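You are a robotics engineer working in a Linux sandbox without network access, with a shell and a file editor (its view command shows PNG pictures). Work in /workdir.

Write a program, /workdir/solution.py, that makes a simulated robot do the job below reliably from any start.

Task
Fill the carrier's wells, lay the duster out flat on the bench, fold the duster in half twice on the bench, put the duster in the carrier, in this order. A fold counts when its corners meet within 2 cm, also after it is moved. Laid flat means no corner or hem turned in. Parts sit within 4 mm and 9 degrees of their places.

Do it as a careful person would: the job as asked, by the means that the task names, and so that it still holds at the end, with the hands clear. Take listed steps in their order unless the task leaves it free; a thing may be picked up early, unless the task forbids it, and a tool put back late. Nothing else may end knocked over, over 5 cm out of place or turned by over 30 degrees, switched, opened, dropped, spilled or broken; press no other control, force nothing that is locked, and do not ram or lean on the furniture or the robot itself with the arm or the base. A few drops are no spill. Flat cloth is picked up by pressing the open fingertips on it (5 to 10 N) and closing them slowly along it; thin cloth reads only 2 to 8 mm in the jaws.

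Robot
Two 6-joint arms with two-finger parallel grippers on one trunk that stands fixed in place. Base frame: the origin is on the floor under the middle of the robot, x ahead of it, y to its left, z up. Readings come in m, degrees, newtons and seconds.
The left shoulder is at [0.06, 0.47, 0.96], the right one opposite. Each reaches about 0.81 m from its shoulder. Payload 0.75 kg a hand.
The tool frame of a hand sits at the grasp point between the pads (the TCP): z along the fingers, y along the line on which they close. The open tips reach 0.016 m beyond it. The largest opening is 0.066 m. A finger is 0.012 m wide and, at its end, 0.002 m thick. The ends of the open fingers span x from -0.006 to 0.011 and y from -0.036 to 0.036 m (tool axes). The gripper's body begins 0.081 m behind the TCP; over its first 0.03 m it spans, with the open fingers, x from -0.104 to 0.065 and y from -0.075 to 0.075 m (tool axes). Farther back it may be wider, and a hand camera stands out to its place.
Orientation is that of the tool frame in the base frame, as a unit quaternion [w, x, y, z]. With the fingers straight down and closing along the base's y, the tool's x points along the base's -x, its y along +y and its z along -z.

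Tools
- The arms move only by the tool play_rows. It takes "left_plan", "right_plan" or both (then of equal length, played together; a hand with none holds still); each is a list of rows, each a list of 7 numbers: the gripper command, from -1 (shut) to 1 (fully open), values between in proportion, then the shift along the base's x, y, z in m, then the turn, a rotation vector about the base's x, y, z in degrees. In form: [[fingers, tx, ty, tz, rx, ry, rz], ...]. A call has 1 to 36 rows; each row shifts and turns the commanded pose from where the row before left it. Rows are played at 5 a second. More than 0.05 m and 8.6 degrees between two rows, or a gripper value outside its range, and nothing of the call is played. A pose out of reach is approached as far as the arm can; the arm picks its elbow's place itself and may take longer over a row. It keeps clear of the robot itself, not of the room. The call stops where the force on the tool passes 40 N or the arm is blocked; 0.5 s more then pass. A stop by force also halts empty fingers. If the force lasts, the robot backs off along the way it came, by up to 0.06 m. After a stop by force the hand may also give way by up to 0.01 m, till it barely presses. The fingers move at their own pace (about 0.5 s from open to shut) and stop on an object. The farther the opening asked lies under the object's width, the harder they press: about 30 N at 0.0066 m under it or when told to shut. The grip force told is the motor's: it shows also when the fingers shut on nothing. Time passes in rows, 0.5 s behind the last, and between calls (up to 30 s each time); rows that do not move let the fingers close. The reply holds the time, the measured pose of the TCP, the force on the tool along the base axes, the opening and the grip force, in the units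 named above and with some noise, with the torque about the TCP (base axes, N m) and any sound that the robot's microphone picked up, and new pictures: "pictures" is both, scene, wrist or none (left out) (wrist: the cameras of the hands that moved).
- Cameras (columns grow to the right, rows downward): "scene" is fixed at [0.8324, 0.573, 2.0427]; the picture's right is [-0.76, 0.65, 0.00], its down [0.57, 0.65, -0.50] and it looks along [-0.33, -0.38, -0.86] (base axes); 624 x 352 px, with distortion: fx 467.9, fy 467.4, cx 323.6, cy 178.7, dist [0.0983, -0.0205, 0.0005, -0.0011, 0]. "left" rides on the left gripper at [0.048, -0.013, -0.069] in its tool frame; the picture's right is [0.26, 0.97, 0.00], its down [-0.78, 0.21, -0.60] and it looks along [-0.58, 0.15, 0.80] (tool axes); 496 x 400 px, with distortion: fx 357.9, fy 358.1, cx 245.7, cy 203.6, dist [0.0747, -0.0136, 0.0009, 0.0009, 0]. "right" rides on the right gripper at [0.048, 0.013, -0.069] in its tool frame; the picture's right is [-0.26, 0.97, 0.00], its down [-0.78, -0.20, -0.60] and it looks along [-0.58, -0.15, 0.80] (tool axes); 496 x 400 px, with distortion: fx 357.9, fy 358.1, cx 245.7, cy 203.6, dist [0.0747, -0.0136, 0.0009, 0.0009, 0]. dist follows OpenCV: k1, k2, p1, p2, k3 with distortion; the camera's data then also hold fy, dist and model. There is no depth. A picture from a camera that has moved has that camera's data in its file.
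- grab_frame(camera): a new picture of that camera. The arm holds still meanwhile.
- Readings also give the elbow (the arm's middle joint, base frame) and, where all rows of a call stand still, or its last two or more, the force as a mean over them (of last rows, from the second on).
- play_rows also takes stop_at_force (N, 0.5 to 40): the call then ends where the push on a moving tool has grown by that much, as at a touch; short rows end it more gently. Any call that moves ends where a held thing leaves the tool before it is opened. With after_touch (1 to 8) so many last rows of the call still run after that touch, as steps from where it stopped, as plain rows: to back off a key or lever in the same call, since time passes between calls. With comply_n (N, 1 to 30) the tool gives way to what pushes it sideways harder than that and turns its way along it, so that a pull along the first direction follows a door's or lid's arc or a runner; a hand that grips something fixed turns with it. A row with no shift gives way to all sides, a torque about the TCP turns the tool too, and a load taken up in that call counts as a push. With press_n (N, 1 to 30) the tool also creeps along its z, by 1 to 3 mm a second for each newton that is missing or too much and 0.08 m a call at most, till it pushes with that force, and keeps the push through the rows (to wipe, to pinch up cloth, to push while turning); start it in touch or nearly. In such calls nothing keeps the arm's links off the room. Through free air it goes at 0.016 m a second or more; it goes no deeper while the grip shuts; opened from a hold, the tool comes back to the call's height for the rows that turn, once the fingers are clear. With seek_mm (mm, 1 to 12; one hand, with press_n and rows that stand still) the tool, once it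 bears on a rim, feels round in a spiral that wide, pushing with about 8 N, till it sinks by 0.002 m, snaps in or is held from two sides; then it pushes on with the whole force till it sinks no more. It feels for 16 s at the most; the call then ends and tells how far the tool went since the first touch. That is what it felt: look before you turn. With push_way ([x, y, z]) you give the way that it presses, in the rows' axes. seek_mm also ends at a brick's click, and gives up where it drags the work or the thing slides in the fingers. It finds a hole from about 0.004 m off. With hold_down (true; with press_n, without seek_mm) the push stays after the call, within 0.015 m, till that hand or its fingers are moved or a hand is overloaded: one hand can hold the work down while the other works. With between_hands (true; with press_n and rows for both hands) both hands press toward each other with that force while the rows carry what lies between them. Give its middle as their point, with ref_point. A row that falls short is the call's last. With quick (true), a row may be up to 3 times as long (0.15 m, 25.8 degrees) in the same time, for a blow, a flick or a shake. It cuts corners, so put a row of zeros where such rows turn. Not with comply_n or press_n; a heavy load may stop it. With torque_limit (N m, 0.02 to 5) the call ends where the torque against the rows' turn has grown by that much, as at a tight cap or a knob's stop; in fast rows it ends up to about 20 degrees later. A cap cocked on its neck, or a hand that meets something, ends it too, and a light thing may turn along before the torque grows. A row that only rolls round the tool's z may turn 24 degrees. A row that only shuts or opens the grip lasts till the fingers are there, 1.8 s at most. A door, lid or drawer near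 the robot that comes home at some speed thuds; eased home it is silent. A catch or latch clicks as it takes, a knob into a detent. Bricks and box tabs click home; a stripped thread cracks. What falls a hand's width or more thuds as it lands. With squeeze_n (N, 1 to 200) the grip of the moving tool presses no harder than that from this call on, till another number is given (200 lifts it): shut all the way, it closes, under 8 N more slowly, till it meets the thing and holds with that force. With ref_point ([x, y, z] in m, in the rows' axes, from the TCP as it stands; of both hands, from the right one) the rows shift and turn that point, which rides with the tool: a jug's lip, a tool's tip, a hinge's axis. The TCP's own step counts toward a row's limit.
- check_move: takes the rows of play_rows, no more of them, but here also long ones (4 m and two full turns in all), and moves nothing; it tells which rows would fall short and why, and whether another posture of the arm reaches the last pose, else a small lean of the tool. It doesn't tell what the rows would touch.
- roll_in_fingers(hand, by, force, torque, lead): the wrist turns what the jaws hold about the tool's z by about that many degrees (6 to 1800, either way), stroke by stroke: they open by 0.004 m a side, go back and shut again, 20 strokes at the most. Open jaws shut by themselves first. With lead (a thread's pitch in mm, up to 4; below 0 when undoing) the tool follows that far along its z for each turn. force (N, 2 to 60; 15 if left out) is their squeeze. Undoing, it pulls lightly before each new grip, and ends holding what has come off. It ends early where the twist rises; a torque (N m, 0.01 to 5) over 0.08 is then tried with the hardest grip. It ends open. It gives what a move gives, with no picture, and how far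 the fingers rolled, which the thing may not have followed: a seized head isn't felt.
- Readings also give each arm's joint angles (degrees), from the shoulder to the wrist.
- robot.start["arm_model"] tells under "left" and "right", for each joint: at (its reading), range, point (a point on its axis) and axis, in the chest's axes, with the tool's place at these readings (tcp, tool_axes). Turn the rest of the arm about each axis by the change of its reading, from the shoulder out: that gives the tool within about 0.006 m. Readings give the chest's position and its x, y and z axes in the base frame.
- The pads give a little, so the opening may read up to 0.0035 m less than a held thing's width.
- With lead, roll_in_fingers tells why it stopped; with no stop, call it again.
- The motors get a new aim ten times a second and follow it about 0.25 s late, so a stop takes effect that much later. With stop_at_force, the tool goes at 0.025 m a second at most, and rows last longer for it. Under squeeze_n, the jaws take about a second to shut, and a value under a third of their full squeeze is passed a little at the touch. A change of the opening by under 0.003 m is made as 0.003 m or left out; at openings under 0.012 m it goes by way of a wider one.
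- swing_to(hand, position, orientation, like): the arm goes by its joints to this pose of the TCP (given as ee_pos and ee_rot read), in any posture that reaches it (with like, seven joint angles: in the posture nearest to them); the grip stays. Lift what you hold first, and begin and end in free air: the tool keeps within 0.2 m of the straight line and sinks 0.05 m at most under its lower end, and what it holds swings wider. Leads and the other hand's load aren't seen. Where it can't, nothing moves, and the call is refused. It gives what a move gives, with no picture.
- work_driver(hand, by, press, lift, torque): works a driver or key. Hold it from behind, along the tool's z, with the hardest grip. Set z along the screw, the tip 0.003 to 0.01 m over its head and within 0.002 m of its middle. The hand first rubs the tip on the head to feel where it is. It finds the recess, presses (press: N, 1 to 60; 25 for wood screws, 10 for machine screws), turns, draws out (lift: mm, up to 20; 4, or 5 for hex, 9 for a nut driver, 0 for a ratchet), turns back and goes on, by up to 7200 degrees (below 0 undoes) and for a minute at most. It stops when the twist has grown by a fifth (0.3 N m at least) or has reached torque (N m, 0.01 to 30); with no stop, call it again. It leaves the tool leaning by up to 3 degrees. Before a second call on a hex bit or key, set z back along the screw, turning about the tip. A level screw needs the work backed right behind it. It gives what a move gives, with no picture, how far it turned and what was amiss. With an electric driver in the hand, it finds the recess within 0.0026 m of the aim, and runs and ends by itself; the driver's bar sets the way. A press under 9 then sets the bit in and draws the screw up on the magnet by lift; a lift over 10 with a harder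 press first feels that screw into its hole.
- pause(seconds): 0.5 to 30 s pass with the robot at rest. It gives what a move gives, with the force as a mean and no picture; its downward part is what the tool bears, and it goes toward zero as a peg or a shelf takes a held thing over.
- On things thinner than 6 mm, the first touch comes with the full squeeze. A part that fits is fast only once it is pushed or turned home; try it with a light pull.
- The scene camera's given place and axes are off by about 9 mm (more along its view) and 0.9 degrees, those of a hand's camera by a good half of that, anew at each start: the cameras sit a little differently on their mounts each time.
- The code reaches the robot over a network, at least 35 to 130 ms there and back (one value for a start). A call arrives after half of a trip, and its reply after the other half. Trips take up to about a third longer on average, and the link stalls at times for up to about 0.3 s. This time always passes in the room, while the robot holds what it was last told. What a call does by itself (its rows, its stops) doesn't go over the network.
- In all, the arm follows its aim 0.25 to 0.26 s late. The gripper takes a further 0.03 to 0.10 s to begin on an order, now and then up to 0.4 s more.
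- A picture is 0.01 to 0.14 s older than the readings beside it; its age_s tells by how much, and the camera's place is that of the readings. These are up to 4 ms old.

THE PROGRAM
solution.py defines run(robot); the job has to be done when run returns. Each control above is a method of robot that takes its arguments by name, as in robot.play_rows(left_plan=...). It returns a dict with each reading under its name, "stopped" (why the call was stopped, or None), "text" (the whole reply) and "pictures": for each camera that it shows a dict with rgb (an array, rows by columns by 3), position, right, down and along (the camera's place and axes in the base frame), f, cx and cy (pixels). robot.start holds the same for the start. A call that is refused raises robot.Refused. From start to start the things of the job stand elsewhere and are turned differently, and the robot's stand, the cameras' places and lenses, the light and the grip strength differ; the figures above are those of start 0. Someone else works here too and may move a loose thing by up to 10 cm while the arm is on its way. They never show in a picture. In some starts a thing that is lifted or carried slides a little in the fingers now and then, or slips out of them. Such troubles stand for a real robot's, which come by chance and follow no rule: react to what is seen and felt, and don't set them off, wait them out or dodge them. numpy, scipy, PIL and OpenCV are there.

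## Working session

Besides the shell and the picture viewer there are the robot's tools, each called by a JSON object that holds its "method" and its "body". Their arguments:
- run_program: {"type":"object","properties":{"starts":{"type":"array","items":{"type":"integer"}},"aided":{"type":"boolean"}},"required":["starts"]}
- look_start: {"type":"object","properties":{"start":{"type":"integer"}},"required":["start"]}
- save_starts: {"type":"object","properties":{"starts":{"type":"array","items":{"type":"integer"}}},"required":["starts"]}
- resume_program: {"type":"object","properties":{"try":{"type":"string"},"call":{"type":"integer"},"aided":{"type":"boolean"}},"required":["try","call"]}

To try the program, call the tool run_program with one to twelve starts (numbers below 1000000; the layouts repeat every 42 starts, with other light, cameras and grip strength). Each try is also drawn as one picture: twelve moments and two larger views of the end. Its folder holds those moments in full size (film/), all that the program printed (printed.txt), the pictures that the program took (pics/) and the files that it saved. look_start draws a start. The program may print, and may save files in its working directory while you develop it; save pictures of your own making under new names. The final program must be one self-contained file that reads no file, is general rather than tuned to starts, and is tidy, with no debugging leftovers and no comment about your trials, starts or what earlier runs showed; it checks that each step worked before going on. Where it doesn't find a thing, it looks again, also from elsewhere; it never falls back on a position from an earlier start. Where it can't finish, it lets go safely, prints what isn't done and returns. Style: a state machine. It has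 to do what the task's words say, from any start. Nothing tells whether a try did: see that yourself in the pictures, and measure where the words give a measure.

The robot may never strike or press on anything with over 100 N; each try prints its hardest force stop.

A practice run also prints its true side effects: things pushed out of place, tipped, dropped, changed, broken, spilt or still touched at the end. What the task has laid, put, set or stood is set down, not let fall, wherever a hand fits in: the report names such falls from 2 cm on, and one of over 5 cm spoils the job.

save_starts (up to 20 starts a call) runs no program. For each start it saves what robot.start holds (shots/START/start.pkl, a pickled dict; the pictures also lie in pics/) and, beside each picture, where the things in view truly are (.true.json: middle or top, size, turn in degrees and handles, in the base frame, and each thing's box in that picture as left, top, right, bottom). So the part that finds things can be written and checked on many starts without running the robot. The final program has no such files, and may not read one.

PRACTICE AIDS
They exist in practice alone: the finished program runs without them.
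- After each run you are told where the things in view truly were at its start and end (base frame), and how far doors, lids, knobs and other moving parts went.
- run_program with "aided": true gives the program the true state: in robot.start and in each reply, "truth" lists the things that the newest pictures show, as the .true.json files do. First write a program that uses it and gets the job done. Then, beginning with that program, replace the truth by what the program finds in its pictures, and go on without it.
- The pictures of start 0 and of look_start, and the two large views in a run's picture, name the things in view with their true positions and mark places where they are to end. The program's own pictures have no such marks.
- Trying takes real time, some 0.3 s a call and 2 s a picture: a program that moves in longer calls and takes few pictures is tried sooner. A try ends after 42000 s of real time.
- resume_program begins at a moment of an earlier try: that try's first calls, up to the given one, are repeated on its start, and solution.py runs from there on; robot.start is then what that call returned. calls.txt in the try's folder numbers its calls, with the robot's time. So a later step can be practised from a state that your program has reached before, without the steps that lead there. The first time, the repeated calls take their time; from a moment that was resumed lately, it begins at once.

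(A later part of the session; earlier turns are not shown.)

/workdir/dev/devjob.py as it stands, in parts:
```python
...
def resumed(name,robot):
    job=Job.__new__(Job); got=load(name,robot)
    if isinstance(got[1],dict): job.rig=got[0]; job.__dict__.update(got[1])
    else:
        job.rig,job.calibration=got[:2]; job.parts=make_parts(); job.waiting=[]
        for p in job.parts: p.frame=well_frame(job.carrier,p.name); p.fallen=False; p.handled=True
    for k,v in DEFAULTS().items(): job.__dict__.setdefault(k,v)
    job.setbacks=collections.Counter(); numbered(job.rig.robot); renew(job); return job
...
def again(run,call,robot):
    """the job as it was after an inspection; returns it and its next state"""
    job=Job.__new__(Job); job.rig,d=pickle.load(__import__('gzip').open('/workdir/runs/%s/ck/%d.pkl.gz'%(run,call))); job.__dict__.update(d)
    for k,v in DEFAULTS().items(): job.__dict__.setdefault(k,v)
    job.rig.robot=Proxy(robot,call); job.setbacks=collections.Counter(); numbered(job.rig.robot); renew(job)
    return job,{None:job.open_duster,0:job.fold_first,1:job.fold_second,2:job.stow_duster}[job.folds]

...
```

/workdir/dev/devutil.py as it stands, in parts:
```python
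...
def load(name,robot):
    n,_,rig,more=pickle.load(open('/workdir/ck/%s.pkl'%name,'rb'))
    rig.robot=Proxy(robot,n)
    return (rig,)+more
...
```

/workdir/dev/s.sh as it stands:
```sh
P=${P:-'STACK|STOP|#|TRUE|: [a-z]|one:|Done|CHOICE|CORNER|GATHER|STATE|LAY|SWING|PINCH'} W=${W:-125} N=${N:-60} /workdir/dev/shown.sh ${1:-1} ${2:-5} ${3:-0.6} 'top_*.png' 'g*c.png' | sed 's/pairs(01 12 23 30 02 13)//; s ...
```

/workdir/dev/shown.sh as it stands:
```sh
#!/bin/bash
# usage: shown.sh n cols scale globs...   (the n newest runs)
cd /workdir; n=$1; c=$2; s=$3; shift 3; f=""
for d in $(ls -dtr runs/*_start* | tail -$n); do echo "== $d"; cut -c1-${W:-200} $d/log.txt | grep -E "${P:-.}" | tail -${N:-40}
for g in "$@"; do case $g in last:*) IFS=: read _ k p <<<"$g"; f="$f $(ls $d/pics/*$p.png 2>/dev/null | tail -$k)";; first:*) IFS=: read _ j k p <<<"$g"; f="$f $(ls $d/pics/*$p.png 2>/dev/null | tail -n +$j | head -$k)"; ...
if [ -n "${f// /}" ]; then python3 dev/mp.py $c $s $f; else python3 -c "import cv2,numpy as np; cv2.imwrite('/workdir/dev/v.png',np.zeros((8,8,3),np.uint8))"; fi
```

```bash
cd /workdir/dev; grep -n "^def \|^class \|    def " a_core.py d_setup.py | cut -c1-170; sed -n '/^class Rig/,/^def /p' a_core.py
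```

```text
a_core.py:16:class Setback(Exception):
a_core.py:22:def turn(vector):
a_core.py:27:def turn_of(matrix):
a_core.py:32:def spin(degrees):
a_core.py:36:def pose(rotation=None, position=(0, 0, 0)):
a_core.py:44:def shifted(frame, shift):
a_core.py:48:def nudged(frame, step):
a_core.py:53:def gap(frame, goal):
a_core.py:58:def apply(frame, points):
a_core.py:62:def inverse(frame):
a_core.py:66:def length(vector):
a_core.py:70:def unit(vector):
a_core.py:74:def bearing(vector):
a_core.py:78:def way(degrees):
a_core.py:82:def wrap(degrees, period=360):
a_core.py:86:def at_height(point, height):
a_core.py:90:def hand(yaw, lean=0.0, toward=None):
a_core.py:96:def holding(rotation, point, local=TIP):
a_core.py:101:def between(first, last, count):
a_core.py:106:def soften(errors, scale):
a_core.py:113:class View:
a_core.py:116:    def __init__(self, picture):
a_core.py:128:    def eye(self):
a_core.py:131:    def pixels(self, points, camera=None):
a_core.py:140:    def rays(self, pixels):
a_core.py:146:    def on_level(self, pixels, height):
a_core.py:150:    def sees(self, pixels):
a_core.py:156:def sample(image, pixels):
a_core.py:160:def blur(image, sigma):
a_core.py:164:def peaks(scores):
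a_core.py:171:class Grid:
a_core.py:174:    def __init__(self, low, high, step):
a_core.py:178:    def points(self, height):
a_core.py:182:    def place(self, cells):
a_core.py:185:    def cells(self, points):
a_core.py:188:    def unwarp(self, view, image, height):
a_core.py:197:def finger_corners(width):
a_core.py:202:def finger_edges(width):
a_core.py:211:def hide_fingers(view, width):
a_core.py:222:def find_fingertips(view, mount, width):
a_core.py:228:    def outline(step):
a_core.py:243:        def misfit(trial):
a_core.py:279:def carrier_at(x, y, yaw):
a_core.py:283:def well_ring(name):
a_core.py:298:def ring_colour(view, name):
a_core.py:302:def search_carrier(view, low, high, yaws):
a_core.py:312:        def response(name, yaw):
a_core.py:333:def fit_rings(view, carrier, spans=(0.008, 0.004, 0.002, 0.0015), trust=(0.1, 0.05)):
a_core.py:357:        def errors(step):
a_core.py:363:        def misfit(step):
a_core.py:374:def order(width):
a_core.py:379:class Arm:
a_core.py:388:    def __init__(self, side, start):
a_core.py:408:    def read(self, reply):
a_core.py:415:    def chain(self, joints):
a_core.py:425:    def solve(self, tool, joints):
a_core.py:435:    def true_joints(self, joints, errors):
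a_core.py:438:    def tool_at(self, joints, errors=None):
a_core.py:443:    def joints_for(self, tool, near):
a_core.py:449:    def tool(self):
a_core.py:453:    def tip(self):
a_core.py:456:    def camera_at(self, view, errors=None):
a_core.py:461:    def toward(self, point):
a_core.py:465:    def twist(self):
a_core.py:469:    def stretch(self, tool):
a_core.py:473:    def allows(self, joints):
a_core.py:479:    def posture(self, tool):
a_core.py:488:    def reaches(self, tool):
a_core.py:491:    def route(self, first, goal):
a_core.py:503:    def aiming(self, rotation, point, distance, spot=(0.0, -0.1)):
a_core.py:508:    def friction(self):
a_core.py:513:    def rows(self, tools, grips, quick=False):
a_core.py:529:    def catch_up(self, before, aim, slack):
a_core.py:536:class Rig:
a_core.py:539:    def __init__(self, robot):
a_core.py:545:    def other(self, arm):
a_core.py:548:    def take(self, reply):
a_core.py:556:    def play(self, paths, grips=None, **options):
a_core.py:575:    def move(self, goals, speed=0.15, **options):
a_core.py:594:    def settle(self, goals, within=0.001, tries=5):
a_core.py:603:    def set_grip(self, arm, width, **options):
a_core.py:606:    def look(self, arm):
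a_core.py:615:    def look_scene(self):
a_core.py:619:class Calibration:
a_core.py:622:    def __init__(self, rig):
a_core.py:628:    def carrier(self):
a_core.py:631:    def add_fingertips(self, arm, view):
a_core.py:638:    def add_rings(self, arm, view, low, high, yaws):
a_core.py:653:    def solve(self):
a_core.py:657:        def misfit(unknowns):
d_setup.py:6:def park(rig, *arms):
d_setup.py:21:def viewpoint(arm, point, distance, yaw=0.0, lean=0.0, sway=0.0, floor=BENCH + 0.15, spot=(0.0, -0.1)):
d_setup.py:34:def calibrate_fingers(rig, calibration, arm):
d_setup.py:47:def guess_carrier(rig):
d_setup.py:61:def calibrate_arm(rig, calibration, arm, carrier, angles):
class Rig:
    """Both arms and the cameras, in true coordinates."""

    def __init__(self, robot):
        self.robot = robot
        self.left, self.right = Arm("left", robot.start), Arm("right", robot.start)
        self.arms = [self.left, self.right]
        self.reply = robot.start

    def other(self, arm):
        return self.left if arm is self.right else self.right

    def take(self, reply):
        self.reply = reply
        if "left the tool" in (reply["stopped"] or ""):
            self.reply = dict(reply, stopped="slipped")
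            reply = self.robot.pause(seconds=1.5)       # the empty fingers shut meanwhile
        for arm in self.arms:
            arm.read(reply)

    def play(self, paths, grips=None, **options):
        """Play poses (None: stand still) row by row. Returns why it was stopped, or None."""
        count = max(map(len, paths.values()))
        for first in range(0, count, 36):
            plans, aims = {}, {}
            for arm, path in paths.items():
                tools = (list(path) + [None] * count)[:count][first:first + 36]
                orders = np.broadcast_to((grips or {}).get(arm, arm.grip), count)[first:first + 36]
                plans[arm.side + "_plan"], aims[arm] = arm.rows(tools, orders, "quick" in options)
                arm.grip = float(orders[-1])
            self.take(self.robot.play_rows(**plans, **options))
            for arm, aim in aims.items():
                arm.catch_up(*aim)
                if "measured one" in (self.reply["stopped"] or "") or self.reply["stopped"] == "slipped":
                    arm.slack = np.zeros(6)
            if self.reply["stopped"] or "out of reach" in self.reply["text"]:
                return self.reply["stopped"] or "out of reach"
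        return None

    def move(self, goals, speed=0.15, **options):
        """Take each arm along straight lines through its poses, all in step."""
        goals = {arm: way_ if isinstance(way_, list) else [way_] for arm, way_ in goals.items()}
        paths, joints = {arm: [] for arm in goals}, {arm: arm.joints for arm in goals}
        for leg in zip(*goals.values()):
            routes = {arm: arm.route(joints[arm], goal) for arm, goal in zip(goals, leg)}
            count = 1
            for arm, route in routes.items():
                tools = [arm.tool_at(j) for j in route]
                steps = np.array([gap(a, b) for a, b in zip(tools, tools[1:])])
                need = np.maximum(length(steps[:, 3:]) / min(speed / 5, 0.042), length(steps[:, :3]) / np.radians(7))
                count = max(count, int(np.ceil(need.max() * len(need))))
            for arm, route in routes.items():
                shares = np.arange(1, count + 1) / count * (len(route) - 1)
                along = np.array([np.interp(shares, np.arange(len(route)), column) for column in route.T]).T
                paths[arm] += [arm.tool_at(j) for j in along]
                joints[arm] = route[-1]
        return self.play(paths, **options)

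    def settle(self, goals, within=0.001, tries=5):
        """Correct what friction and sag have left."""
        for _ in range(tries):
            misses = [gap(arm.tool, goal) for arm, goal in goals.items()]
            if all(length(m[3:]) < within and length(m[:3]) < within * 8 for m in misses):
                return
            if self.play({arm: [goal, None] for arm, goal in goals.items()}):
                return

    def set_grip(self, arm, width, **options):
        self.play({arm: [None] * 3}, {arm: order(width)}, **options)

    def look(self, arm):
        reply = self.robot.play_rows(**{arm.side + "_plan": [[arm.grip, 0, 0, 0, 0, 0, 0]]}, pictures="wrist")
        self.take(reply)
        view = View(reply["pictures"][arm.side])
        view.rgb, view.joints, view.tool = view.rgb * arm.balance, arm.joints, arm.tool
        view.pose = arm.camera_at(view)
        hide_fingers(view, arm.width)
        return view

    def look_scene(self):
        return View(self.robot.grab_frame(camera="scene")["pictures"]["scene"])


class Calibration:
    """Finds the errors of the arms' readings, and the carrier, from views of its rings."""

    def __init__(self, rig):
        self.rig = rig
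        self.sightings, self.fingertips = [], {}
        self.place = None       # x, y and yaw of the carrier

    @property
    def carrier(self):
        return carrier_at(*self.place)

    def add_fingertips(self, arm, view):
        rays = find_fingertips(view, arm.mount, arm.width)
        if rays is not None:
            self.fingertips[arm] = (rays, arm.width)
            self.solve()
        return rays is not None

    def add_rings(self, arm, view, low, high, yaws):
        seeming, _ = search_carrier(view, low, high, yaws)
        camera, weight, agreeing = fit_rings(view, seeming)
        if agreeing < 100 or length(turn_of((view.pose @ inverse(camera))[:3, :3])[:2]) > np.radians(12):
            return False
        if self.place is None:
            seeming = view.pose @ inverse(camera)
            self.place = np.array([*seeming[:2, 3], np.radians(bearing(seeming[:3, 0]))])
        self.sightings.append((arm, view, camera, weight))
        deck = view.pixels(WELLS_MIDDLE + [(x, y, 0) for x in np.linspace(-0.1, 0.1, 20) for y in np.linspace(-0.06, 0.06, 12)], camera)
        grey = np.float32([np.median(sample(blur(view.rgb[..., k], 1.5), deck[view.sees(deck)])) for k in range(3)])
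        arm.balance = arm.balance * (grey.mean() / grey) ** 0.5
        self.solve()
        return True

    def solve(self):
        arms, count = self.rig.arms, len(Arm.SPREAD)
        before = np.zeros(3) if self.place is None else self.place

        def misfit(unknowns):
            errors = dict(zip(arms, unknowns[3:].reshape(2, count)))
            into = inverse(carrier_at(*unknowns[:3]))
            terms = [unknowns[:3] - before] + [(errors[arm] - Arm.USUAL) / Arm.SPREAD for arm in arms]
            for arm, view, camera, weight in self.sightings:
                terms.append(soften(weight @ gap(camera, into @ arm.camera_at(view, errors[arm])), 4))
            for arm, (rays, width) in self.fingertips.items():
                corners = apply(inverse(nudged(arm.mount, errors[arm][9:15])), finger_corners(width))
                terms.append(((corners / corners[:, 2:] - rays)[:, :2] / 0.002).ravel())
            return np.concatenate(terms)
        fit = least_squares(misfit, np.r_[before, arms[0].errors, arms[1].errors], method="lm", xtol=1e-4, ftol=1e-4)
        for arm, errors in zip(arms, fit.x[3:].reshape(2, count)):
            arm.errors = errors
        if self.place is not None:
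            self.place = fit.x[:3]
```

```bash
cd /workdir; cat > solution.py <<'E'
import sys; sys.path.insert(0,'/workdir/dev')
from devjob import *
@guarded
def run(robot):
    job,st=again('138_start13',305,robot); job.patience=job.rig.reply['time']+130; job.run(st)
E
ls runs/138_start13/ck; sed -n '303,307p' runs/138_start13/calls.txt | cut -c1-150; cat dev/devutil.py | head -80
```

```text
281.pkl.gz
305.pkl.gz
327.pkl.gz
303 483.5 s play_rows
304 485.1 s play_rows
305 485.9 s play_rows
306 486.2 s grab_frame
307 488.6 s play_rows
import sys, pickle, time, os, copy
from a_core import *
np.set_printoptions(precision=4,suppress=True,linewidth=200)
def quiet():
    sys.stdout=open('log.txt','w',buffering=1)
def truth_of(reply):
    return {t['name']:t for t in reply.get('truth',[])}
def pack(view):
    v=copy.copy(view); v.rgb=view.rgb.astype(np.uint8); return v
def unpack(v):
    v.rgb=v.rgb.astype(np.float32); return v
class Proxy:
    """counts calls; logs them"""
    def __init__(self,robot,n=0):
        self._r=robot; self.n=n; self.start=robot.start; self.Refused=robot.Refused; self.last=None; self.verbose=False
    def __getattr__(self,name):
        if name.startswith('_'): raise AttributeError(name)
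        f=getattr(self._r,name)
        def g(**k):
            self.n+=1
            r=f(**k); self.last=r
            if self.verbose or r.get('stopped'): print('   STOP',str(r.get('stopped'))[11:90])
            if 'out of reach' in r.get('text',''): print('   #%d'%self.n,[l for l in r['text'].split('\n') if 'out of reach' in l])
            return r
        return g
def save(name,rig,*more):
    rob=rig.robot; rig.robot=None; rep=rig.reply; rig.reply={k:v for k,v in rep.items() if k!='pictures'}
    os.makedirs('/workdir/ck',exist_ok=True)
    pickle.dump((rob.n,os.path.basename(os.getcwd()),rig,more),open('/workdir/ck/%s.pkl'%name,'wb'))
    rig.robot=rob; rig.reply=rep
    print('CHECKPOINT',name,'try',os.path.basename(os.getcwd()),'call',rob.n,file=sys.__stdout__); print('CHECKPOINT',name,rob.n)
def load(name,robot):
    n,_,rig,more=pickle.load(open('/workdir/ck/%s.pkl'%name,'rb'))
    rig.robot=Proxy(robot,n)
    return (rig,)+more
def duster(rig,say=''):
    r=rig.robot.grab_frame(camera='scene'); d=truth_of(r).get('duster')
    if d: print(say,'#%d'%rig.robot.n,'open',d['lies_open'],'top',d['top_z'],'own',d['own_corners'],{k:v for k,v in d.items() if k not in('name','centre','corners','top_z','own_corners','lies_open','box')})
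    return d

_look=Rig.look
def look(self,arm):
    v=_look(self,arm); os.makedirs('views',exist_ok=True); w=copy.copy(v); w.rgb=cv2.imencode('.png',np.uint8(np.clip(v.rgb,0,255)))[1]; w.clear=np.packbits(v.clear)
    w.width=arm.width; w.truth=truth_of(self.reply)
    pickle.dump(w,open('views/%03d_%s.pkl'%(self.robot.n,arm.side[0]),'wb')); return v
Rig.look=look
def getview(f):
    v=pickle.load(open(f,'rb')); v.rgb=cv2.imdecode(v.rgb,1).astype(np.float32); v.clear=np.unpackbits(v.clear).reshape(v.rgb.shape[:2])>0; return v
import builtins
_print=builtins.print
def numbered(proxy):
    builtins.print=lambda *a,**k:_print('%3d'%proxy.n,*a,**k)

def note(rig,say,arm,goal=None):
    T=arm.tool
    print('  ',say,arm.side[0],'t=%.0f'%rig.reply['time'],'tip',arm.tip.round(3),'lean %.0f'%np.degrees(np.arccos(-T[2,2])),'str %.2f'%arm.stretch(T),'F',arm.force,'w %.1f'%(arm.width*1e3),'' if goal is None else 'miss %s'%(gap(T,goal)[3:]*1e3).round(),(rig.reply['stopped'] or '')[:60])
def true_duster(rig):
    d=truth_of(rig.reply).get('duster')
    return (np.array(d['own_corners']),d) if d else (None,None)
def draw(rig,o,name,marks=(),size=None):
    big=o.grid.shape[0]>300; size=size or (480 if big else 300)
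    im=np.ascontiguousarray(o.rgb[...,::-1]); lo=np.zeros(2)
    if big and o.area>0:
        m=o.grid.cells(o.middle).astype(int); h=int(0.24/o.grid.step); lo=np.maximum(m-h,0); im=im[lo[0]:lo[0]+2*h,lo[1]:lo[1]+2*h]
    k=size/im.shape[0]; im=cv2.resize(im,None,fx=k,fy=k,interpolation=cv2.INTER_CUBIC)
    im=np.ascontiguousarray(im[::-1,::-1]); H=np.array(im.shape[:2])
    P=lambda p:tuple(int(v) for v in (H-(o.grid.cells(p)-lo+0.5)*k)[::-1])
    for t in o.tips(): cv2.line(im,P(t.point),P(t.point+t.inward*0.012),(255,0,0),1); cv2.putText(im,'%d/%.0f'%(t.angle,min(o.roughness(t),99)),P(t.point-t.inward*0.012),0,0.4,(255,0,0),1)
    c,d=true_duster(rig)
    if c is not None:
        for i,q in enumerate(c): cv2.circle(im,P(q),3,(0,0,255),1); cv2.putText(im,str(i),P(q-0.004),0,0.4,(0,0,255),1)
        if big: print('   TRUE open',d['lies_open'],'top',d['top_z'],'pairs(01 12 23 30 02 13)',np.round([length(c[i]-c[j])*1e3 for i,j in ((0,1),(1,2),(2,3),(3,0),(0,2),(1,3))]),'z',((c[:,2]-BENCH)*1e3).round())
    for q in marks: cv2.drawMarker(im,P(q),(0,160,0),0,8)

    cv2.imwrite('%s_%04d_%s.png'%('top' if big else 'near',rig.robot.n,name),im)
    if big:
        os.makedirs('outl',exist_ok=True); pickle.dump((o.grid.low,o.grid.step,np.float16(o.colour),np.float16(o.creases),np.packbits(o.known),c,d),__import__('gzip').open('outl/%04d_%s.pkl.gz'%(rig.robot.n,name),'wb',1))
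builtins.note=note; builtins.draw=draw
def hook_outline(Outline):
    _add=Outline.add
```

{"method": "resume_program", "body": {"try": "138_start13", "call": 305, "aided": true}}

```text
start 13: the program ran to its end; ended at 547 s after 29 calls; force stops 0; side effects: none; picture: runs/163_start13/film.png
truly, at the start (base frame, m): screen spray middle [0.601, -0.429, 0.796], turned -87.0 degrees; contact cleaner middle [0.593, -0.299, 0.791], turned -87.0 degrees; dusting brush middle [0.585, -0.174, 0.784], turned -87.0 degrees; heat paste middle [0.605, -0.494, 0.767], turned -87.0 degrees; solder dispenser middle [0.597, -0.364, 0.775], turned -87.0 degrees; fuse pack middle [0.589, -0.234, 0.77], turned -87.0 degrees; duster middle [0.482, 0.097, 0.761], its own corners [[0.456, 0.102, 0.741], [0.404, 0.032, 0.761], [0.609, 0.074, 0.741], [0.515, 0.204, 0.742]], 24% lying open; bench top [0.582, -0.272, 0.74], turned -88.0 degrees; carrier top [0.395, -0.292, 0.744], turned -88.0 degrees; house-call carrier middle [0.397, -0.357, 0.757], turned -88.0 degrees; long steel tray middle [0.595, -0.334, 0.746], turned -87.0 degrees
truly, at the end (base frame, m): screen spray middle [0.473, -0.434, 0.796], turned -135.0 degrees; contact cleaner middle [0.475, -0.498, 0.791], turned -103.0 degrees; dusting brush middle [0.404, -0.436, 0.784], turned -144.0 degrees; heat paste middle [0.407, -0.499, 0.767], turned 175.0 degrees; solder dispenser middle [0.335, -0.439, 0.775], turned -95.0 degrees; fuse pack middle [0.336, -0.502, 0.77], turned -88.0 degrees; duster middle [0.396, -0.287, 0.748], its own corners [[0.314, -0.209, 0.747], [0.322, -0.204, 0.748], [0.317, -0.211, 0.75], [0.314, -0.208, 0.745]], 25% lying open; bench top [0.582,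 -0.272, 0.74], turned -88.0 degrees; carrier top [0.396, -0.292, 0.744], turned -88.0 degrees; blue plug middle [0.29, 0.505, 0.746], turned -88.0 degrees; white plug middle [0.285, 0.56, 0.746], turned -88.0 degrees; yellow plug middle [0.292, 0.615, 0.746], turned -88.0 degrees; blue lead middle [0.421, 0.507, 0.743]; white lead middle [0.419, 0.562, 0.743]; house-call carrier middle [0.398, -0.357, 0.757], turned -88.0 degrees; yellow lead middle [0.417, 0.618, 0.743]
```

```bash
cd /workdir; dev/s.sh 1 4 0.6
```

```text
== runs/163_start13
315 TRUE open 0.27 top 0.76 [11 6 11 3 8 13] z [3 8 9 1]
315 STATE folds 2 t=506
323 PINCH under r t=524 lean 44 w 65.9 miss [-3 2 1] 
324 PINCH r t=527 lean 44 w 8.6 
329 STACK stowed max 9 xy 9 [ 314 -208 5] rel [ 0 -1 2] [8 4 3] [ 3 -3 5]
331 TRUE open 0.25 top 0.763 [9 9 7 2 5 9] z [ 7 8 10 5]
331 STATE folds 2 t=542
334 Done.
```

View /workdir/dev/v.png

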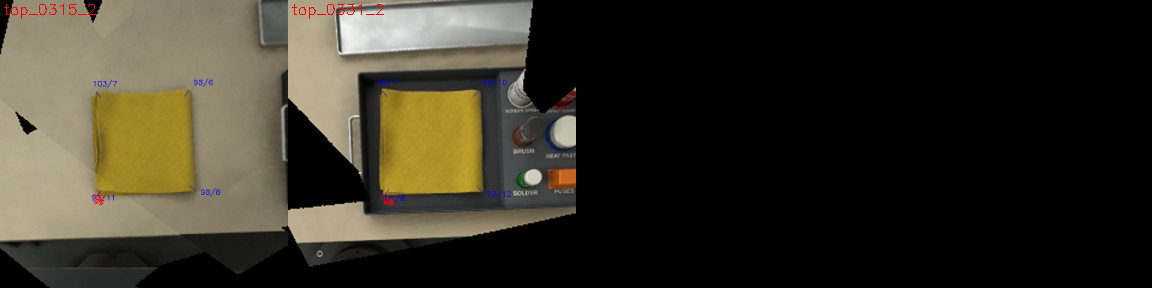

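```bash
cd /workdir/runs; for d in $(ls -d 1[0-6]*_start*); do f=$d/log.txt; [ -f $f ] || continue; if grep -q "EDGE" $f; then awk -v d=$d '/EDGE/{e++} /PINCH l/{ if(e>=2){match($0,/lean [0-9]+/); l=substr($0,RSTART,RLENGTH); match($0,/ w [0-9.]+/); w=substr($0,RSTART,RLENGTH); on=1; ws=""}; e=0} /PINCH r|PINCH under/{e=0} on&&/carried l/{match($0,/ w [0-9.]+/); ws=ws substr($0,RSTART+2,RLENGTH-2)} on&&/: the/{sb=$0} on&&(/TRUE/||/STACK/){s=$0; sub(/pairs\(01 12 23 30 02 13\)/,"",s); gsub(/ +/," ",s); print d,l,w,"|"ws"|",substr(s,1,80),substr(sb,5,60); on=0; sb=""}' $f; fi; done | tail -30
```

```text
141_start21 lean 3  w 6.1 | 6.1 4.8 4.8| 394 TRUE open 0.27 top 0.76 [6. 7. 5. 3. 5. 8.] z [2. 3. 5. 1.] 
152_start34 lean 37  w 3.1 | 3.1| 325 TRUE open 0.5 top 0.76 [325. 13. 336. 5. 338. 323.] z [5. 5. 5. 1.] fold_second: the fingers did not get both layers
153_start34 lean 2  w 8.6 | 8.2 8.2 8.2| 334 TRUE open 0.27 top 0.764 [ 9. 9. 20. 5. 17. 12.] z [ 5. 12. 20. 1.] 
```

```bash
cd /workdir/runs; for d in 138_start13 139_start3; do echo $d; grep -E "PINCH|TRUE|: the|STATE" $d/log.txt | sed 's/pairs(01 12 23 30 02 13)//; s/  */ /g; s/ tip .* lean/ lean/; s/ str .*w / w /; s/\. / /g; s/\.]/]/g' | cut -c1-110 | head -32; done; ls -d 1[2-3]*_start* | tr '\n' ' '
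```

```text
138_start13
254 PINCH r t=404 lean 3 w 1.4 
262 PINCH l t=416 lean 3 w 1.8 
281 TRUE open 0.52 top 0.754 [328 6 334 9 332 331] z [9 6 5 1]
281 STATE folds 1 t=450
289 PINCH l t=464 lean 3 w 4.3 
305 TRUE open 0.27 top 0.759 [12 6 12 3 9 15] z [ 3 9 10 1]
305 STATE folds 2 t=486
314 PINCH l t=500 lean 3 w 3.4 
327 TRUE open 0.25 top 0.771 [10 10 10 4 7 10] z [3 4 6 1]
327 STATE folds 2 t=522
337 PINCH r t=541 lean 15 w 3.2 
347 TRUE open 0.26 top 0.773 [12 18 18 5 14 13] z [ 7 10 10 5]
139_start3
168 STOP row 4 (right hand): the force on the tool changed by as much as was asked; the 
187 TRUE open 0.24 top 0.809 [ 90 210 159 117 155 205] z [ 1 21 1 2]
187 STATE folds None t=289
195 PINCH l t=302 lean 35 w 1.9 
203 TRUE open 0.3 top 0.798 [ 92 184 206 180 212 242] z [ 1 18 11 2]
203 STATE folds None t=316
211 PINCH l t=329 lean 35 w 2.4 
219 TRUE open 0.26 top 0.803 [ 90 184 80 201 234 180] z [ 1 17 7 20]
219 STATE folds None t=344
227 PINCH l t=357 lean 45 w 2.4 
235 TRUE open 0.25 top 0.792 [ 90 174 102 143 231 116] z [ 1 21 8 23]
235 STATE folds None t=372
244 PINCH r t=391 lean 3 w 1.9 
252 PINCH l t=405 lean 16 w 1.7 
282 TRUE open 0.97 top 0.75 [329 320 328 337 466 462] z [1 1 4 1]
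282 STATE folds 0 t=450
291 PINCH r t=468 lean 3 w 1.9 
299 PINCH l t=480 lean 4 w 1.7 
318 TRUE open 0.51 top 0.756 [ 4 324 6 332 326 330] z [4 7 7 8]
318 STATE folds 1 t=515
326 PINCH l t=528 lean 3 w 8.6 
331 fold_second: the duster's lower hem is not seen
341 TRUE open 0.33 top 0.791 [ 5 50 125 167 54 164] z [ 4 7 32 6]
341 STATE folds None t=548
350 PINCH r t=565 lean 40 w 1.9 
358 PINCH l t=578 lean 3 w 1.7 
382 TRUE open 0.3 top 0.783 [ 87 124 232 162 89 234] z [3 1 4 1]
382 STATE folds None t=615
390 PINCH l t=629 lean 4 w 2.4 
398 TRUE open 0.29 top 0.782 [ 79 99 234 167 82 237] z [1 6 1 1]
398 STATE folds None t=643
407 PINCH r t=660 lean 3 w 9.8 
120_start13 121_start13 122_start13 123_start13 124_start13 125_start13 126_start13 127_start13 128_start13 129_start13 130_start13 131_start13 132_start13 133_start13 134_start13 135_start13 136_start13 137_start13 138_start13 139_start21 139_start3 
```

```bash
cd /workdir/dev; grep -n "TIGHT" old/e_cloth_162.py; sed -n '/    def gather/,/    def carry(/p' old/e_cloth_162.py; sed -n '/^def let_go/,/^def [a-km-z]/p' c_parts.py | head -30; sed -n '/^def park/,/^def view/p' d_setup.py
```

```text
222:TIGHT = 0.0055      # above this opening the fingers are stuck on a fold, and the layers within it are loose
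705:                if arm.width < TIGHT:
708:                if 3.3 * HELD < arm.width < TIGHT:
    def gather(self, arm, tool, inward, style):
        """Press the fingertips on the cloth and close them slowly along it."""
        rig = self.rig
        self.press_on(arm, tool, style.opening, 7)
        widths = np.r_[np.arange(style.opening, 0.006, -0.005), 0, 0]
        tools = [pinching(tool, inward, style, max(width, 0.004)) for width in widths]
        rows = [np.r_[order(width), step[3:], np.degrees(step[:3])].tolist()
                for width, step in zip(widths[1:], map(gap, tools, tools[1:]))]
        rig.take(rig.robot.play_rows(**{arm.side + "_plan": rows}, press_n=7, push_way=DOWN))
        arm.grip = -1.0
        if rig.reply["stopped"]:
            print('   GATHER', rig.reply["stopped"][60:200], arm.force, rig.other(arm).force)  # DEV
            rig.set_grip(arm, 0)
        note(rig, 'PINCH', arm)  # DEV

    def pinch(self, arm, tool, inward, style):
        """Gather the cloth and lift it; if none is caught, smooth it out again."""
        self.gather(arm, tool, inward, style)
        self.rig.move({arm: shifted(arm.tool, UP * 0.025)}, speed=0.08)
        if arm.width >= HELD + 0.0003:
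            return True
        note(self.rig, 'PINCH failed', arm)  # DEV
        self.rig.move({arm: shifted(tool, 0.012 * (UP + inward))}, speed=0.08)
        self.stroke({arm: -inward})
        return False

    def carry(self, goals, speed=0.2):
def let_go(rig):
    """Lower a part that is still held until it touches down, and open the fingers."""
    arm = rig.right
    if arm.grip == -1 and arm.width > 0.012:
        rig.move({arm: shifted(arm.tool, UP * (BENCH - arm.tip[2]))}, speed=0.025, stop_at_force=8)
        rig.set_grip(arm, arm.width + 0.012)


def grasp(rig, arm, part, hold):
def park(rig, *arms):
    """Take the hands up, then back beside the shoulders."""
    goals = {}
    for arm in arms:
        side = np.sign(arm.shoulder[1])
        rest = pose(hand(10 * side), (arm.shoulder[0] + 0.27, arm.shoulder[1] + 0.06 * side, BENCH + 0.27))
        lifted = shifted(arm.tool, UP * max(0.0, BENCH + 0.2 - arm.tool[2, 3]))
        while arm.stretch(lifted) > 0.97:
            lifted = shifted(lifted, -0.01 * way(arm.toward(lifted[:3, 3])))
        if length(gap(arm.tool, rest)[3:]) > 0.02:
            goals[arm] = [lifted, rest]
    if goals:
        rig.move(goals, speed=0.2)


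def viewpoint(arm, point, distance, yaw=0.0, lean=0.0, sway=0.0, floor=BENCH + 0.15, spot=(0.0, -0.1)):
```

```bash
cd /workdir; cat > solution.py <<'E'
import sys; sys.path.insert(0,'/workdir/dev')
from devjob import *
@guarded
def run(robot):
    job=resumed('filledb_0',robot); job.patience=job.rig.reply['time']+420; job.run(job.resume)
E
```

```text
(no output)
```

{"method": "resume_program", "body": {"try": "069_start0", "call": 300, "aided": true}}

```text
start 0: the program ran to its end; ended at 798 s after 194 calls; force stops 0; side effects: none; picture: runs/164_start0/film.png
truly, at the start (base frame, m): screen spray middle [0.606, -0.273, 0.796], turned -85.0 degrees; contact cleaner middle [0.595, -0.143, 0.791], turned -85.0 degrees; dusting brush middle [0.585, -0.019, 0.784], turned -85.0 degrees; heat paste middle [0.612, -0.338, 0.767], turned -85.0 degrees; solder dispenser middle [0.601, -0.208, 0.775], turned -85.0 degrees; fuse pack middle [0.59, -0.079, 0.77], turned -85.0 degrees; duster middle [0.475, 0.264, 0.761], its own corners [[0.448, 0.268, 0.741], [0.4, 0.195, 0.761], [0.602, 0.248, 0.741], [0.502, 0.373, 0.742]], 24% lying open; bench top [0.594, -0.098, 0.74], turned -85.0 degrees; carrier top [0.409, -0.129, 0.744], turned -85.0 degrees; folded blue t-shirt middle [0.522, -0.591, 0.769], turned -84.0 degrees; folded blue t-shirt middle [0.529, -0.597, 0.749], turned -87.0 degrees
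truly, at the end (base frame, m): screen spray middle [0.495, -0.266, 0.796], turned -140.0 degrees; contact cleaner middle [0.5, -0.329, 0.791], turned -100.0 degrees; dusting brush middle [0.426, -0.272, 0.784], turned -49.0 degrees; heat paste middle [0.433, -0.335, 0.767], turned -52.0 degrees; solder dispenser middle [0.356, -0.279, 0.775], turned -80.0 degrees; fuse pack middle [0.362, -0.341, 0.77], turned -85.0 degrees; duster middle [0.334, 0.15, 0.746], its own corners [[0.308, 0.368, 0.741], [0.233, 0.078, 0.664], [0.416, 0.071, 0.741], [0.41, 0.094, 0.751]], 54% lying open; bench top [0.594, -0.098, 0.74], turned -85.0 degrees; carrier top [0.409, -0.128, 0.744], turned -85.0 degrees; blue plug middle [0.261, 0.661, 0.746], turned -85.0 degrees; blue lead middle [0.391, 0.671, 0.743]; folded blue t-shirt middle [0.522, -0.591, 0.769], turned -84.0 degrees; white plug middle [0.253, 0.716, 0.746], turned -85.0 degrees; folded blue t-shirt middle [0.529, -0.597, 0.749], turned -87.0 degrees; white lead middle [0.387, 0.726, 0.743]; yellow plug middle [0.257, 0.771, 0.746], turned -85.0 degrees
```

```bash
cd /workdir; dev/s.sh 1 5 0.6
```

```text
== runs/164_start0
311 CHOICE 4.2 (100, 96, None)
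320 PINCH r t=512 lean 30 w 2.4 
328 PINCH l t=524 lean 6 w 1.7 
340 LAY span 0.261 release at 0.240 0.035
351 TRUE open 0.9 top 0.768 [332 308 283 333 436 451] z [1 1 1 1]
351 STATE folds None t=564
351 CHOICE 7.9 (82, 96, array([0.5542, 0.3343]))
363 TRUE open 0.63 top 0.782 [318 275 71 308 376 226] z [ 1 -57 1 2]
363 STATE folds None t=588
363 CHOICE 7.5 (112, 92, array([0.4854, 0.0134]))
373 TRUE open 0.54 top 0.78 [310 199 26 293 316 198] z [ 1 -76 1 11]
373 STATE folds None t=606
373 CHOICE 7.4 (123, 95, None)
376 open_duster: the duster's corner is no longer where it was seen
383 TRUE open 0.54 top 0.78 [310 199 26 293 316 198] z [ 1 -76 1 11]
383 STATE folds None t=626
383 CHOICE 6.9 (121, 93, None)
386 open_duster: the duster's corner is no longer where it was seen
393 TRUE open 0.54 top 0.78 [310 199 26 293 316 198] z [ 1 -76 1 11]
393 STATE folds None t=646
393 CHOICE inf None
397 #397 ["left hand out of reach, approached as far as the arm can: row 1 (row 1: the arm would meet the robot's body; sh
398 #398 ["left hand out of reach, approached as far as the arm can: row 1 (row 1: the arm would meet the robot's body; sh
399 PINCH l t=653 lean 0 w 0.0 
407 #407 ["left hand out of reach, approached as far as the arm can: row 1 (row 1: the arm would meet the robot's body; sh
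408 #408 ["left hand out of reach, approached as far as the arm can: row 1 (row 1: the arm would meet the robot's body; sh
409 PINCH l t=665 lean 1 w 0.0 
415 #415 ["left hand out of reach, approached as far as the arm can: row 2 (row 2: the arm would meet the robot's body; sh
416 #416 ["left hand out of reach, approached as far as the arm can: row 1 (row 1: the arm would meet the robot's body; sh
416 open_duster: the hand did not get to the duster
422 TRUE open 0.54 top 0.78 [310 199 26 293 316 198] z [ 1 -76 1 11]
422 STATE folds None t=682
422 CHOICE 7.7 (120, 93, None)
425 open_duster: the duster's corner is no longer where it was seen
432 TRUE open 0.54 top 0.78 [310 199 26 293 316 198] z [ 1 -76 1 11]
432 STATE folds None t=702
432 CHOICE 9.2 (117, 95, None)
435 open_duster: the duster's corner is no longer where it was seen
442 TRUE open 0.54 top 0.78 [310 199 26 293 316 198] z [ 1 -76 1 11]
442 STATE folds None t=721
442 CHOICE 10.0 (122, 95, None)
445 open_duster: the duster's corner is no longer where it was seen
452 TRUE open 0.54 top 0.78 [310 199 26 293 316 198] z [ 1 -76 1 11]
452 STATE folds None t=741
452 CHOICE inf None
456 #456 ["left hand out of reach, approached as far as the arm can: row 1 (row 1: the arm would meet the robot's body; sh
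457 #457 ["left hand out of reach, approached as far as the arm can: row 1 (row 1: the arm would meet the robot's body; sh
458 PINCH l t=749 lean 0 w 0.0 
466 #466 ["left hand out of reach, approached as far as the arm can: row 1 (row 1: the arm would meet the robot's body; sh
467 #467 ["left hand out of reach, approached as far as the arm can: row 1 (row 1: the arm would meet the robot's body; sh
468 PINCH l t=760 lean 0 w 0.0 
476 #476 ["left hand out of reach, approached as far as the arm can: row 1 (row 1: the arm would meet the robot's body; sh
477 #477 ["left hand out of reach, approached as far as the arm can: row 1 (row 1: the arm would meet the robot's body; sh
478 PINCH l t=772 lean 1 w 0.0 
482 open_duster: the fingers got no hold of the duster
488 TRUE open 0.54 top 0.78 [309 199 26 293 316 198] z [ 1 -76 1 11]
488 STATE folds None t=784
488 CHOICE 7.8 (117, 95, None)
491 open_duster: the duster's corner is no longer where it was seen
494 Not done: the duster is not laid flat and folded twice; the duster is not in the carrier.
```

View /workdir/dev/v.png

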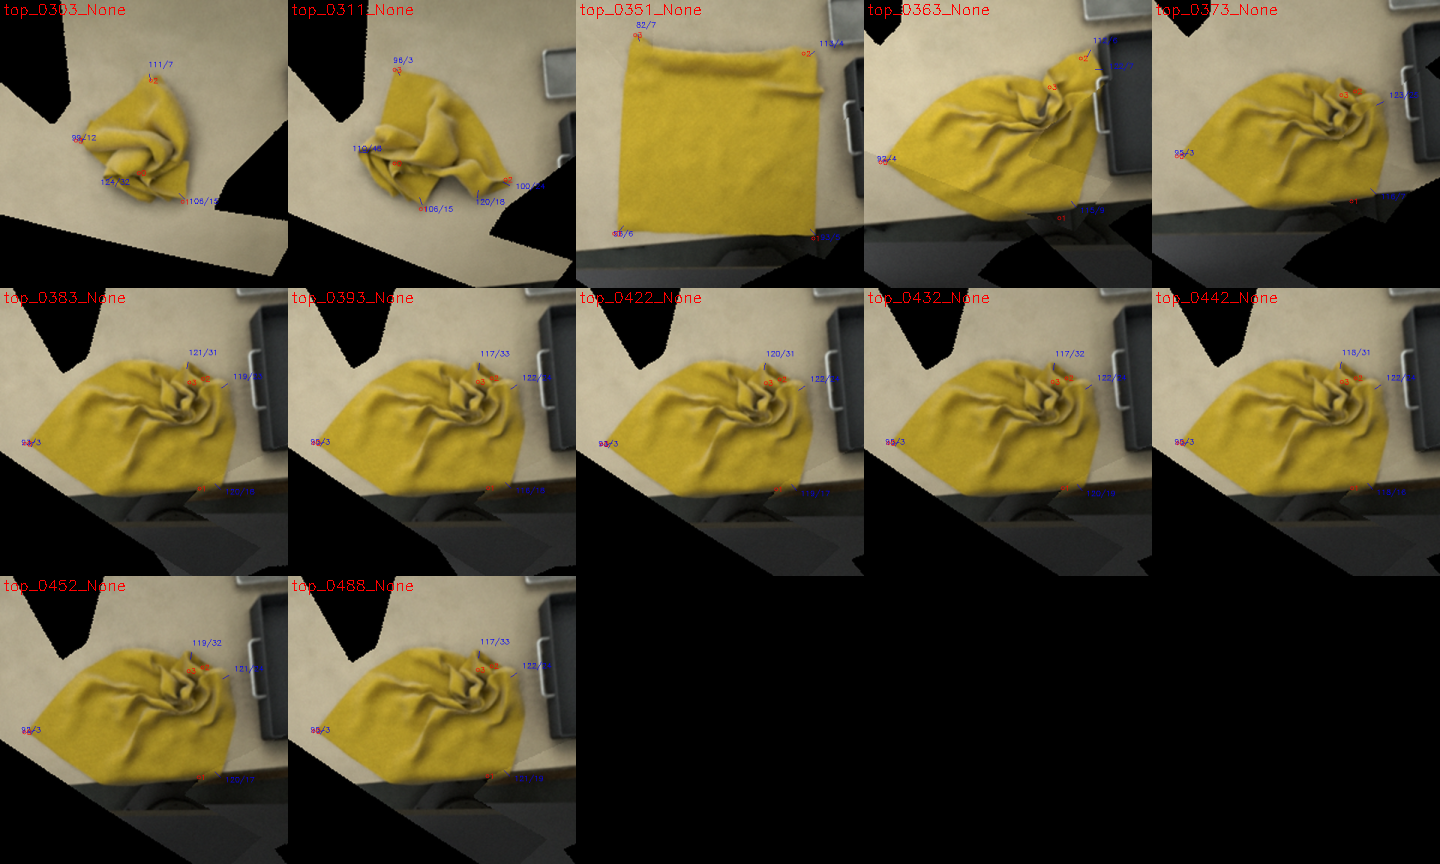

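```bash
cd /workdir/runs; grep -E "^(397|399|409|416|458|468|478)" 164_start0/log.txt | cut -c1-330; grep -E "^(33[0-9]|34[0-9])" 164_start0/log.txt | cut -c1-130; grep -h "would meet the robot" */log.txt | wc -l; grep -l "would meet the robot" */log.txt
```

```text
397    #397 ["left hand out of reach, approached as far as the arm can: row 1 (row 1: the arm would meet the robot's body; short by 0.0 m and 0.0 degrees)"]
399    PINCH l t=653 tip [0.249 0.071 0.775] lean 0 str 0.73 F [ 0.7  0.1 -2.8] w 0.0  
409    PINCH l t=665 tip [0.249 0.073 0.773] lean 1 str 0.73 F [ 0.1  0.8 -3. ] w 0.0  
416    #416 ["left hand out of reach, approached as far as the arm can: row 1 (row 1: the arm would meet the robot's body; short by 0.008 m and 0.0 degrees)"]
416 open_duster: the hand did not get to the duster
458    PINCH l t=749 tip [0.248 0.24  0.774] lean 0 str 0.49 F [-0.1  0.4 -2.6] w 0.0  
468    PINCH l t=760 tip [0.25  0.241 0.775] lean 0 str 0.49 F [ 0.1  0.5 -3.7] w 0.0  
478    PINCH l t=772 tip [0.25  0.244 0.772] lean 1 str 0.49 F [-0.4  1.  -3. ] w 0.0  
330    carried r t=528 tip [0.347 0.084 1.123] lean 47 str 0.94 F [-1.2  0.4 -2.9] w 2.0 miss [-2. -5. -4.] 
330    carried l t=528 tip [0.349 0.303 1.131] lean 13 str 0.81 F [ 0.1 -0.7 -2.1] w 1.7 miss [ -3.   2. -11.] 
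331    carried l t=529 tip [0.351 0.315 1.136] lean 14 str 0.81 F [ 4.5 -1.4  1.9] w 1.7 miss [-2. -0. -5.] 
332    carried l t=530 tip [0.351 0.327 1.137] lean 14 str 0.80 F [ 4.7 -2.5  2.3] w 1.7 miss [ 0.  0. -1.] 
333    carried l t=531 tip [0.35  0.339 1.136] lean 14 str 0.80 F [ 2.8 -1.   0.8] w 1.7 miss [ 1. -0.  0.] 
334    carried l t=532 tip [0.35  0.35  1.137] lean 14 str 0.80 F [ 3.8 -3.2  2.8] w 1.7 miss [-0.  1. -1.] 
335    carried l t=532 tip [0.348 0.355 1.138] lean 14 str 0.80 F [ 3.4 -4.7  2.7] w 1.7 miss [ 2.  6. -1.] 
336    carried r t=534 tip [0.185 0.078 1.12 ] lean 35 str 0.92 F [ 1.3  3.5 -2.3] w 2.0 miss [-2.  1. -0.] 
336    carried l t=534 tip [0.183 0.346 1.122] lean 1 str 0.69 F [ 1.4 -3.5  1.5] w 1.7 miss [ 0. -6. -2.] 
338    carried r t=537 tip [0.183 0.077 1.038] lean 22 str 0.92 F [-0.9 -6.9 -3.1] w 2.0 miss [0. 2. 2.] 
338    carried l t=537 tip [0.183 0.341 1.042] lean 0 str 0.57 F [ 2.1 -3.4  2.2] w 1.7 miss [-0. -1. -2.] 
339    carried r t=540 tip [0.45  0.074 0.91 ] lean 37 str 0.92 F [-4.4 -5.7 -1.1] w 2.0 miss [0. 4. 5.] 
339    carried l t=540 tip [0.448 0.34  0.908] lean 1 str 0.73 F [-4.2  0.5 -0.1] w 1.7 miss [2. 0. 7.] 
340    carried r t=541 tip [0.481 0.078 0.897] lean 42 str 0.92 F [-4.3 -6.1  0.6] w 2.0 miss [-1.  1.  3.] 
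340    carried l t=541 tip [0.48  0.343 0.898] lean 1 str 0.77 F [-3.8  1.2  0. ] w 1.7 miss [-0. -3.  2.] 
340    LAY span 0.261 release at 0.240 0.035
341    carried r t=543 tip [0.519 0.077 0.777] lean 48 str 0.92 F [-3.1 -3.2  1.8] w 2.0 miss [ 1.  2. -2.] 
341    carried l t=543 tip [0.518 0.341 0.774] lean 1 str 0.78 F [-4.5  1.   1.6] w 1.7 miss [ 2. -1.  1.] 
60
026_start1/log.txt
028_start1/log.txt
037_start1/log.txt
080_start13/log.txt
081_start13/log.txt
082_start13/log.txt
122_start13/log.txt
164_start0/log.txt
```

```bash
cd /workdir/dev; sed -n '/def stretch/,/def aiming/p' a_core.py; sed -n '/^def hand_points/,/^def [a-gi-z]/p;/^def clearance/,/^def [a-bd-z]/p;/^def carrier_solids/,/^def [a-bd-z]/p' c_parts.py | head -60; cat t45.py | head -30; python3 - <<'E'
import pickle,gzip
for n in ('0351_None','0363_None'):
    print(pickle.load(gzip.open('/workdir/runs/164_start0/outl/%s.pkl.gz'%n))[5])
E
```

```text
    def stretch(self, tool):
        """How much of its length the arm needs for this pose."""
        return length(apply(tool, self.wrist) - self.errors[6:9] - self.shoulder) / self.span

    def allows(self, joints):
        """Within the joints' ranges, and with the wrist well away from lying straight."""
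        margin = np.radians(5)
        return bool((joints > self.limits[:, 0] + margin).all() and (joints < self.limits[:, 1] - margin).all()
                    and abs(joints[3]) < self.twist and joints[4] > np.radians(12))

    def posture(self, tool):
        """The joint readings for a pose, or None if it is out of reach."""
        if not 0.33 < self.stretch(tool) < 0.975:
            return None
        heading = self.toward(apply(tool, self.wrist)) * self.axes[0][2]
        roll = wrap(self.toward(tool[:3, 3]) - bearing(tool[:3, 1]) + 90) * self.axes[0][2]
        joints = self.joints_for(tool, self.TYPICAL + np.radians([heading, 0, 0, 0, 0, roll]))
        return joints if abs(gap(self.tool_at(joints), tool)).max() < 1e-3 and self.allows(joints) else None

    def reaches(self, tool):
        return self.posture(tool) is not None

    def route(self, first, goal):
        """Poses along the way to a goal: a straight line if the joints can follow it, else by the joints."""
        last = self.posture(goal)
        line, joints = between(self.tool_at(first), goal, 12), [first]
        for tool in line:
            joints.append(self.joints_for(tool, joints[-1]))
        straight = (all(map(self.allows, joints[2:])) and max(map(self.stretch, line)) < 0.985
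                    and abs(np.diff(joints, axis=0)).max() < 0.5)
        if last is None or straight and abs(joints[-1] - last).max() < 0.01:
            return np.array(joints)
        return np.linspace(first, last, 13)

    def aiming(self, rotation, point, distance, spot=(0.0, -0.1)):
def hand_points(opening):
    """Points on the fingers, the camera and the front of the gripper's body, in the tool frame."""
    fingers = [(x, side * y, TIP[2] - back) for back in np.arange(0, 0.1, 0.008) for side in (1, -1)
               for x in np.linspace(-0.004 - 0.313 * back, 0.01 + 0.222 * back, 4)
               for y in np.linspace(opening / 2, opening / 2 + 0.003 + 0.37 * back, 3)]
    body = [(x, y, -0.081) for x in np.linspace(-0.104, 0.065, 12) for y in np.linspace(-0.075, 0.075, 11)
            if abs(x) < 0.05 or abs(y) < 0.035]
    camera = [(x, y, -0.066) for x in (0.035, 0.05, 0.065) for y in (-0.03, -0.015, 0, 0.015, 0.03)]
    return np.array(fingers + body + camera)


def solid(part, margin=0.0):
def carrier_solids(carrier):
    """The deck and the walls with their handles."""
    boxes = [((0, -0.112), (0.112, 0.068, DECK / 2))]
    for side in (1, -1):
        boxes += [((side * 0.11, 0), (0.003, 0.18, 0.016)), ((0, side * 0.178), (0.112, 0.003, 0.016)),
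                  ((0, side * 0.188), (0.055, 0.013, 0.017))]
    return [(carrier @ pose(position=(x, y, 0)), np.array(half), 0.0) for (x, y), half in boxes]


def clearance(points, solids):
def clearance(points, solids):
    least = points[:, 2].min() - BENCH
    least = points[:, 2].min() - BENCH
    for frame, half, radius in solids:
    for frame, half, radius in solids:
        beyond = abs(apply(inverse(frame), points) - UP * half[2]) - half
        beyond = abs(apply(inverse(frame), points) - UP * half[2]) - half
        sideways = length(np.maximum(beyond[:, :2], 0)) + np.minimum(beyond[:, :2].max(1), 0) - radius
        sideways = length(np.maximum(beyond[:, :2], 0)) + np.minimum(beyond[:, :2].max(1), 0) - radius
        least = min(least, np.maximum(sideways, beyond[:, 2]).min())
        least = min(least, np.maximum(sideways, beyond[:, 2]).min())
    return least
    return least




def backed(tool, distance):
def backed(tool, distance):
from replay import *
lay=pickle.load(open('/workdir/ck/layouts.pkl','rb'))
_,_,rig,more=pickle.load(open('/workdir/ck/filled_34.pkl','rb'))
h=ClothHands(rig); L,R=rig.arms
for k in (0,8,21,32,20,23,12,15,13,3,10,34):
    c=lay[k]; h.carrier,h.solids=c,carrier_solids(c); p=h.loading_place(); X,Y=c[:3,0],c[:3,1]; g=apply(c,COMPARTMENT)
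    q=lambda d,a:p+d+np.array([-0.084*X,0.084*X])@spin(a).T
    js=[R.posture(scooping(g+d*Y+UP*z,Y,t,0.004)) for d,z,t in [(0.17,0.055,42),(0.11,0.05,40),(0.07,0.03,36),(0.03,0.018,25),(-0.05,0.012,5),(-0.09,0.12,-15)]]
    print(k,apply(inverse(c),p)[:2].round(3),[int(h.crease_at_hand(q(d*Y,0))) for d in (-0.015,-0.01,0,0.01,0.02)],[int(h.crease_at_hand(q(d*X,a))) for d,a in ((0.015,0),(-0.015,0),(0,8),(0,-8))],*['--' if j is None else '%d,%d'%tuple(np.degrees(j)[3:5]) for j in js],
      easiest(L,[holding(hand(bearing(Y)-180,lean),p+0.035*Y) for lean in range(0,46,3)]) is not None)
[[0.237 0.376 0.741]
 [0.229 0.044 0.741]
 [0.537 0.06  0.741]
 [0.568 0.341 0.741]]
[[0.316 0.354 0.741]
 [0.223 0.056 0.683]
 [0.489 0.02  0.741]
 [0.441 0.072 0.742]]
```

```bash
cd /workdir/runs; python3 - <<'E'
import pickle,gzip,glob,re,numpy as np
np.set_printoptions(precision=3,suppress=True,linewidth=200)
for f in sorted(glob.glob('1[2-6]*_start*/log.txt')):
    last=None
    for l in open(f):
        if 'LAY' in l or 'SWING' in l: last=' '.join(l.split()[1:])
        elif 'TRUE' in l and last:
            n=int(l.split()[0]); g=glob.glob(f[:-7]+'outl/%04d_*'%n)
            if g:
                c=pickle.load(gzip.open(g[0]))[5]; c=c[np.argsort(c[:,0])]
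                op=float(l.split()[3])
                if op>0.75: print(f[:11],n,last,op,c[:2,:2].ravel(),'|',c[2:,:2].ravel())
            last=None
E
grep -h "CORNER" 13[6-9]*/log.txt 14*/log.txt 15*/log.txt | grep array | cut -c1-80 | head -20
```

```text
141_start21 297 LAY span 0.279 release at 0.270 0.025 0.91 [0.263 0.06  0.273 0.393] | [0.565 0.052 0.604 0.358]
141_start21 334 SWING span 0.279 reach 0.310 0.99 [0.268 0.062 0.298 0.39 ] | [0.599 0.025 0.627 0.359]
141_start21 506 SWING span 0.283 reach 0.310 0.87 [0.289 0.368 0.3   0.049] | [ 0.525 -0.022  0.618  0.302]
152_start34 259 LAY span 0.279 release at 0.290 0.015 0.98 [0.272 0.016 0.276 0.348] | [0.602 0.344 0.606 0.017]
152_start34 405 SWING span 0.279 reach 0.310 0.96 [0.255 0.006 0.308 0.329] | [ 0.581 -0.024  0.594  0.3  ]
152_start34 440 LAY span 0.279 release at 0.300 0.025 0.99 [ 0.28  -0.001  0.287  0.331] | [0.609 0.001 0.609 0.317]
164_start0/ 351 LAY span 0.261 release at 0.240 0.035 0.9 [0.229 0.044 0.237 0.376] | [0.537 0.06  0.568 0.341]
289    CORNER left [array([-24., -45.])]
291    CORNER right [array([ 15., -34.])]
467    CORNER left [array([-14., -39.])]
469    CORNER right [array([ 19., -20.])]
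```

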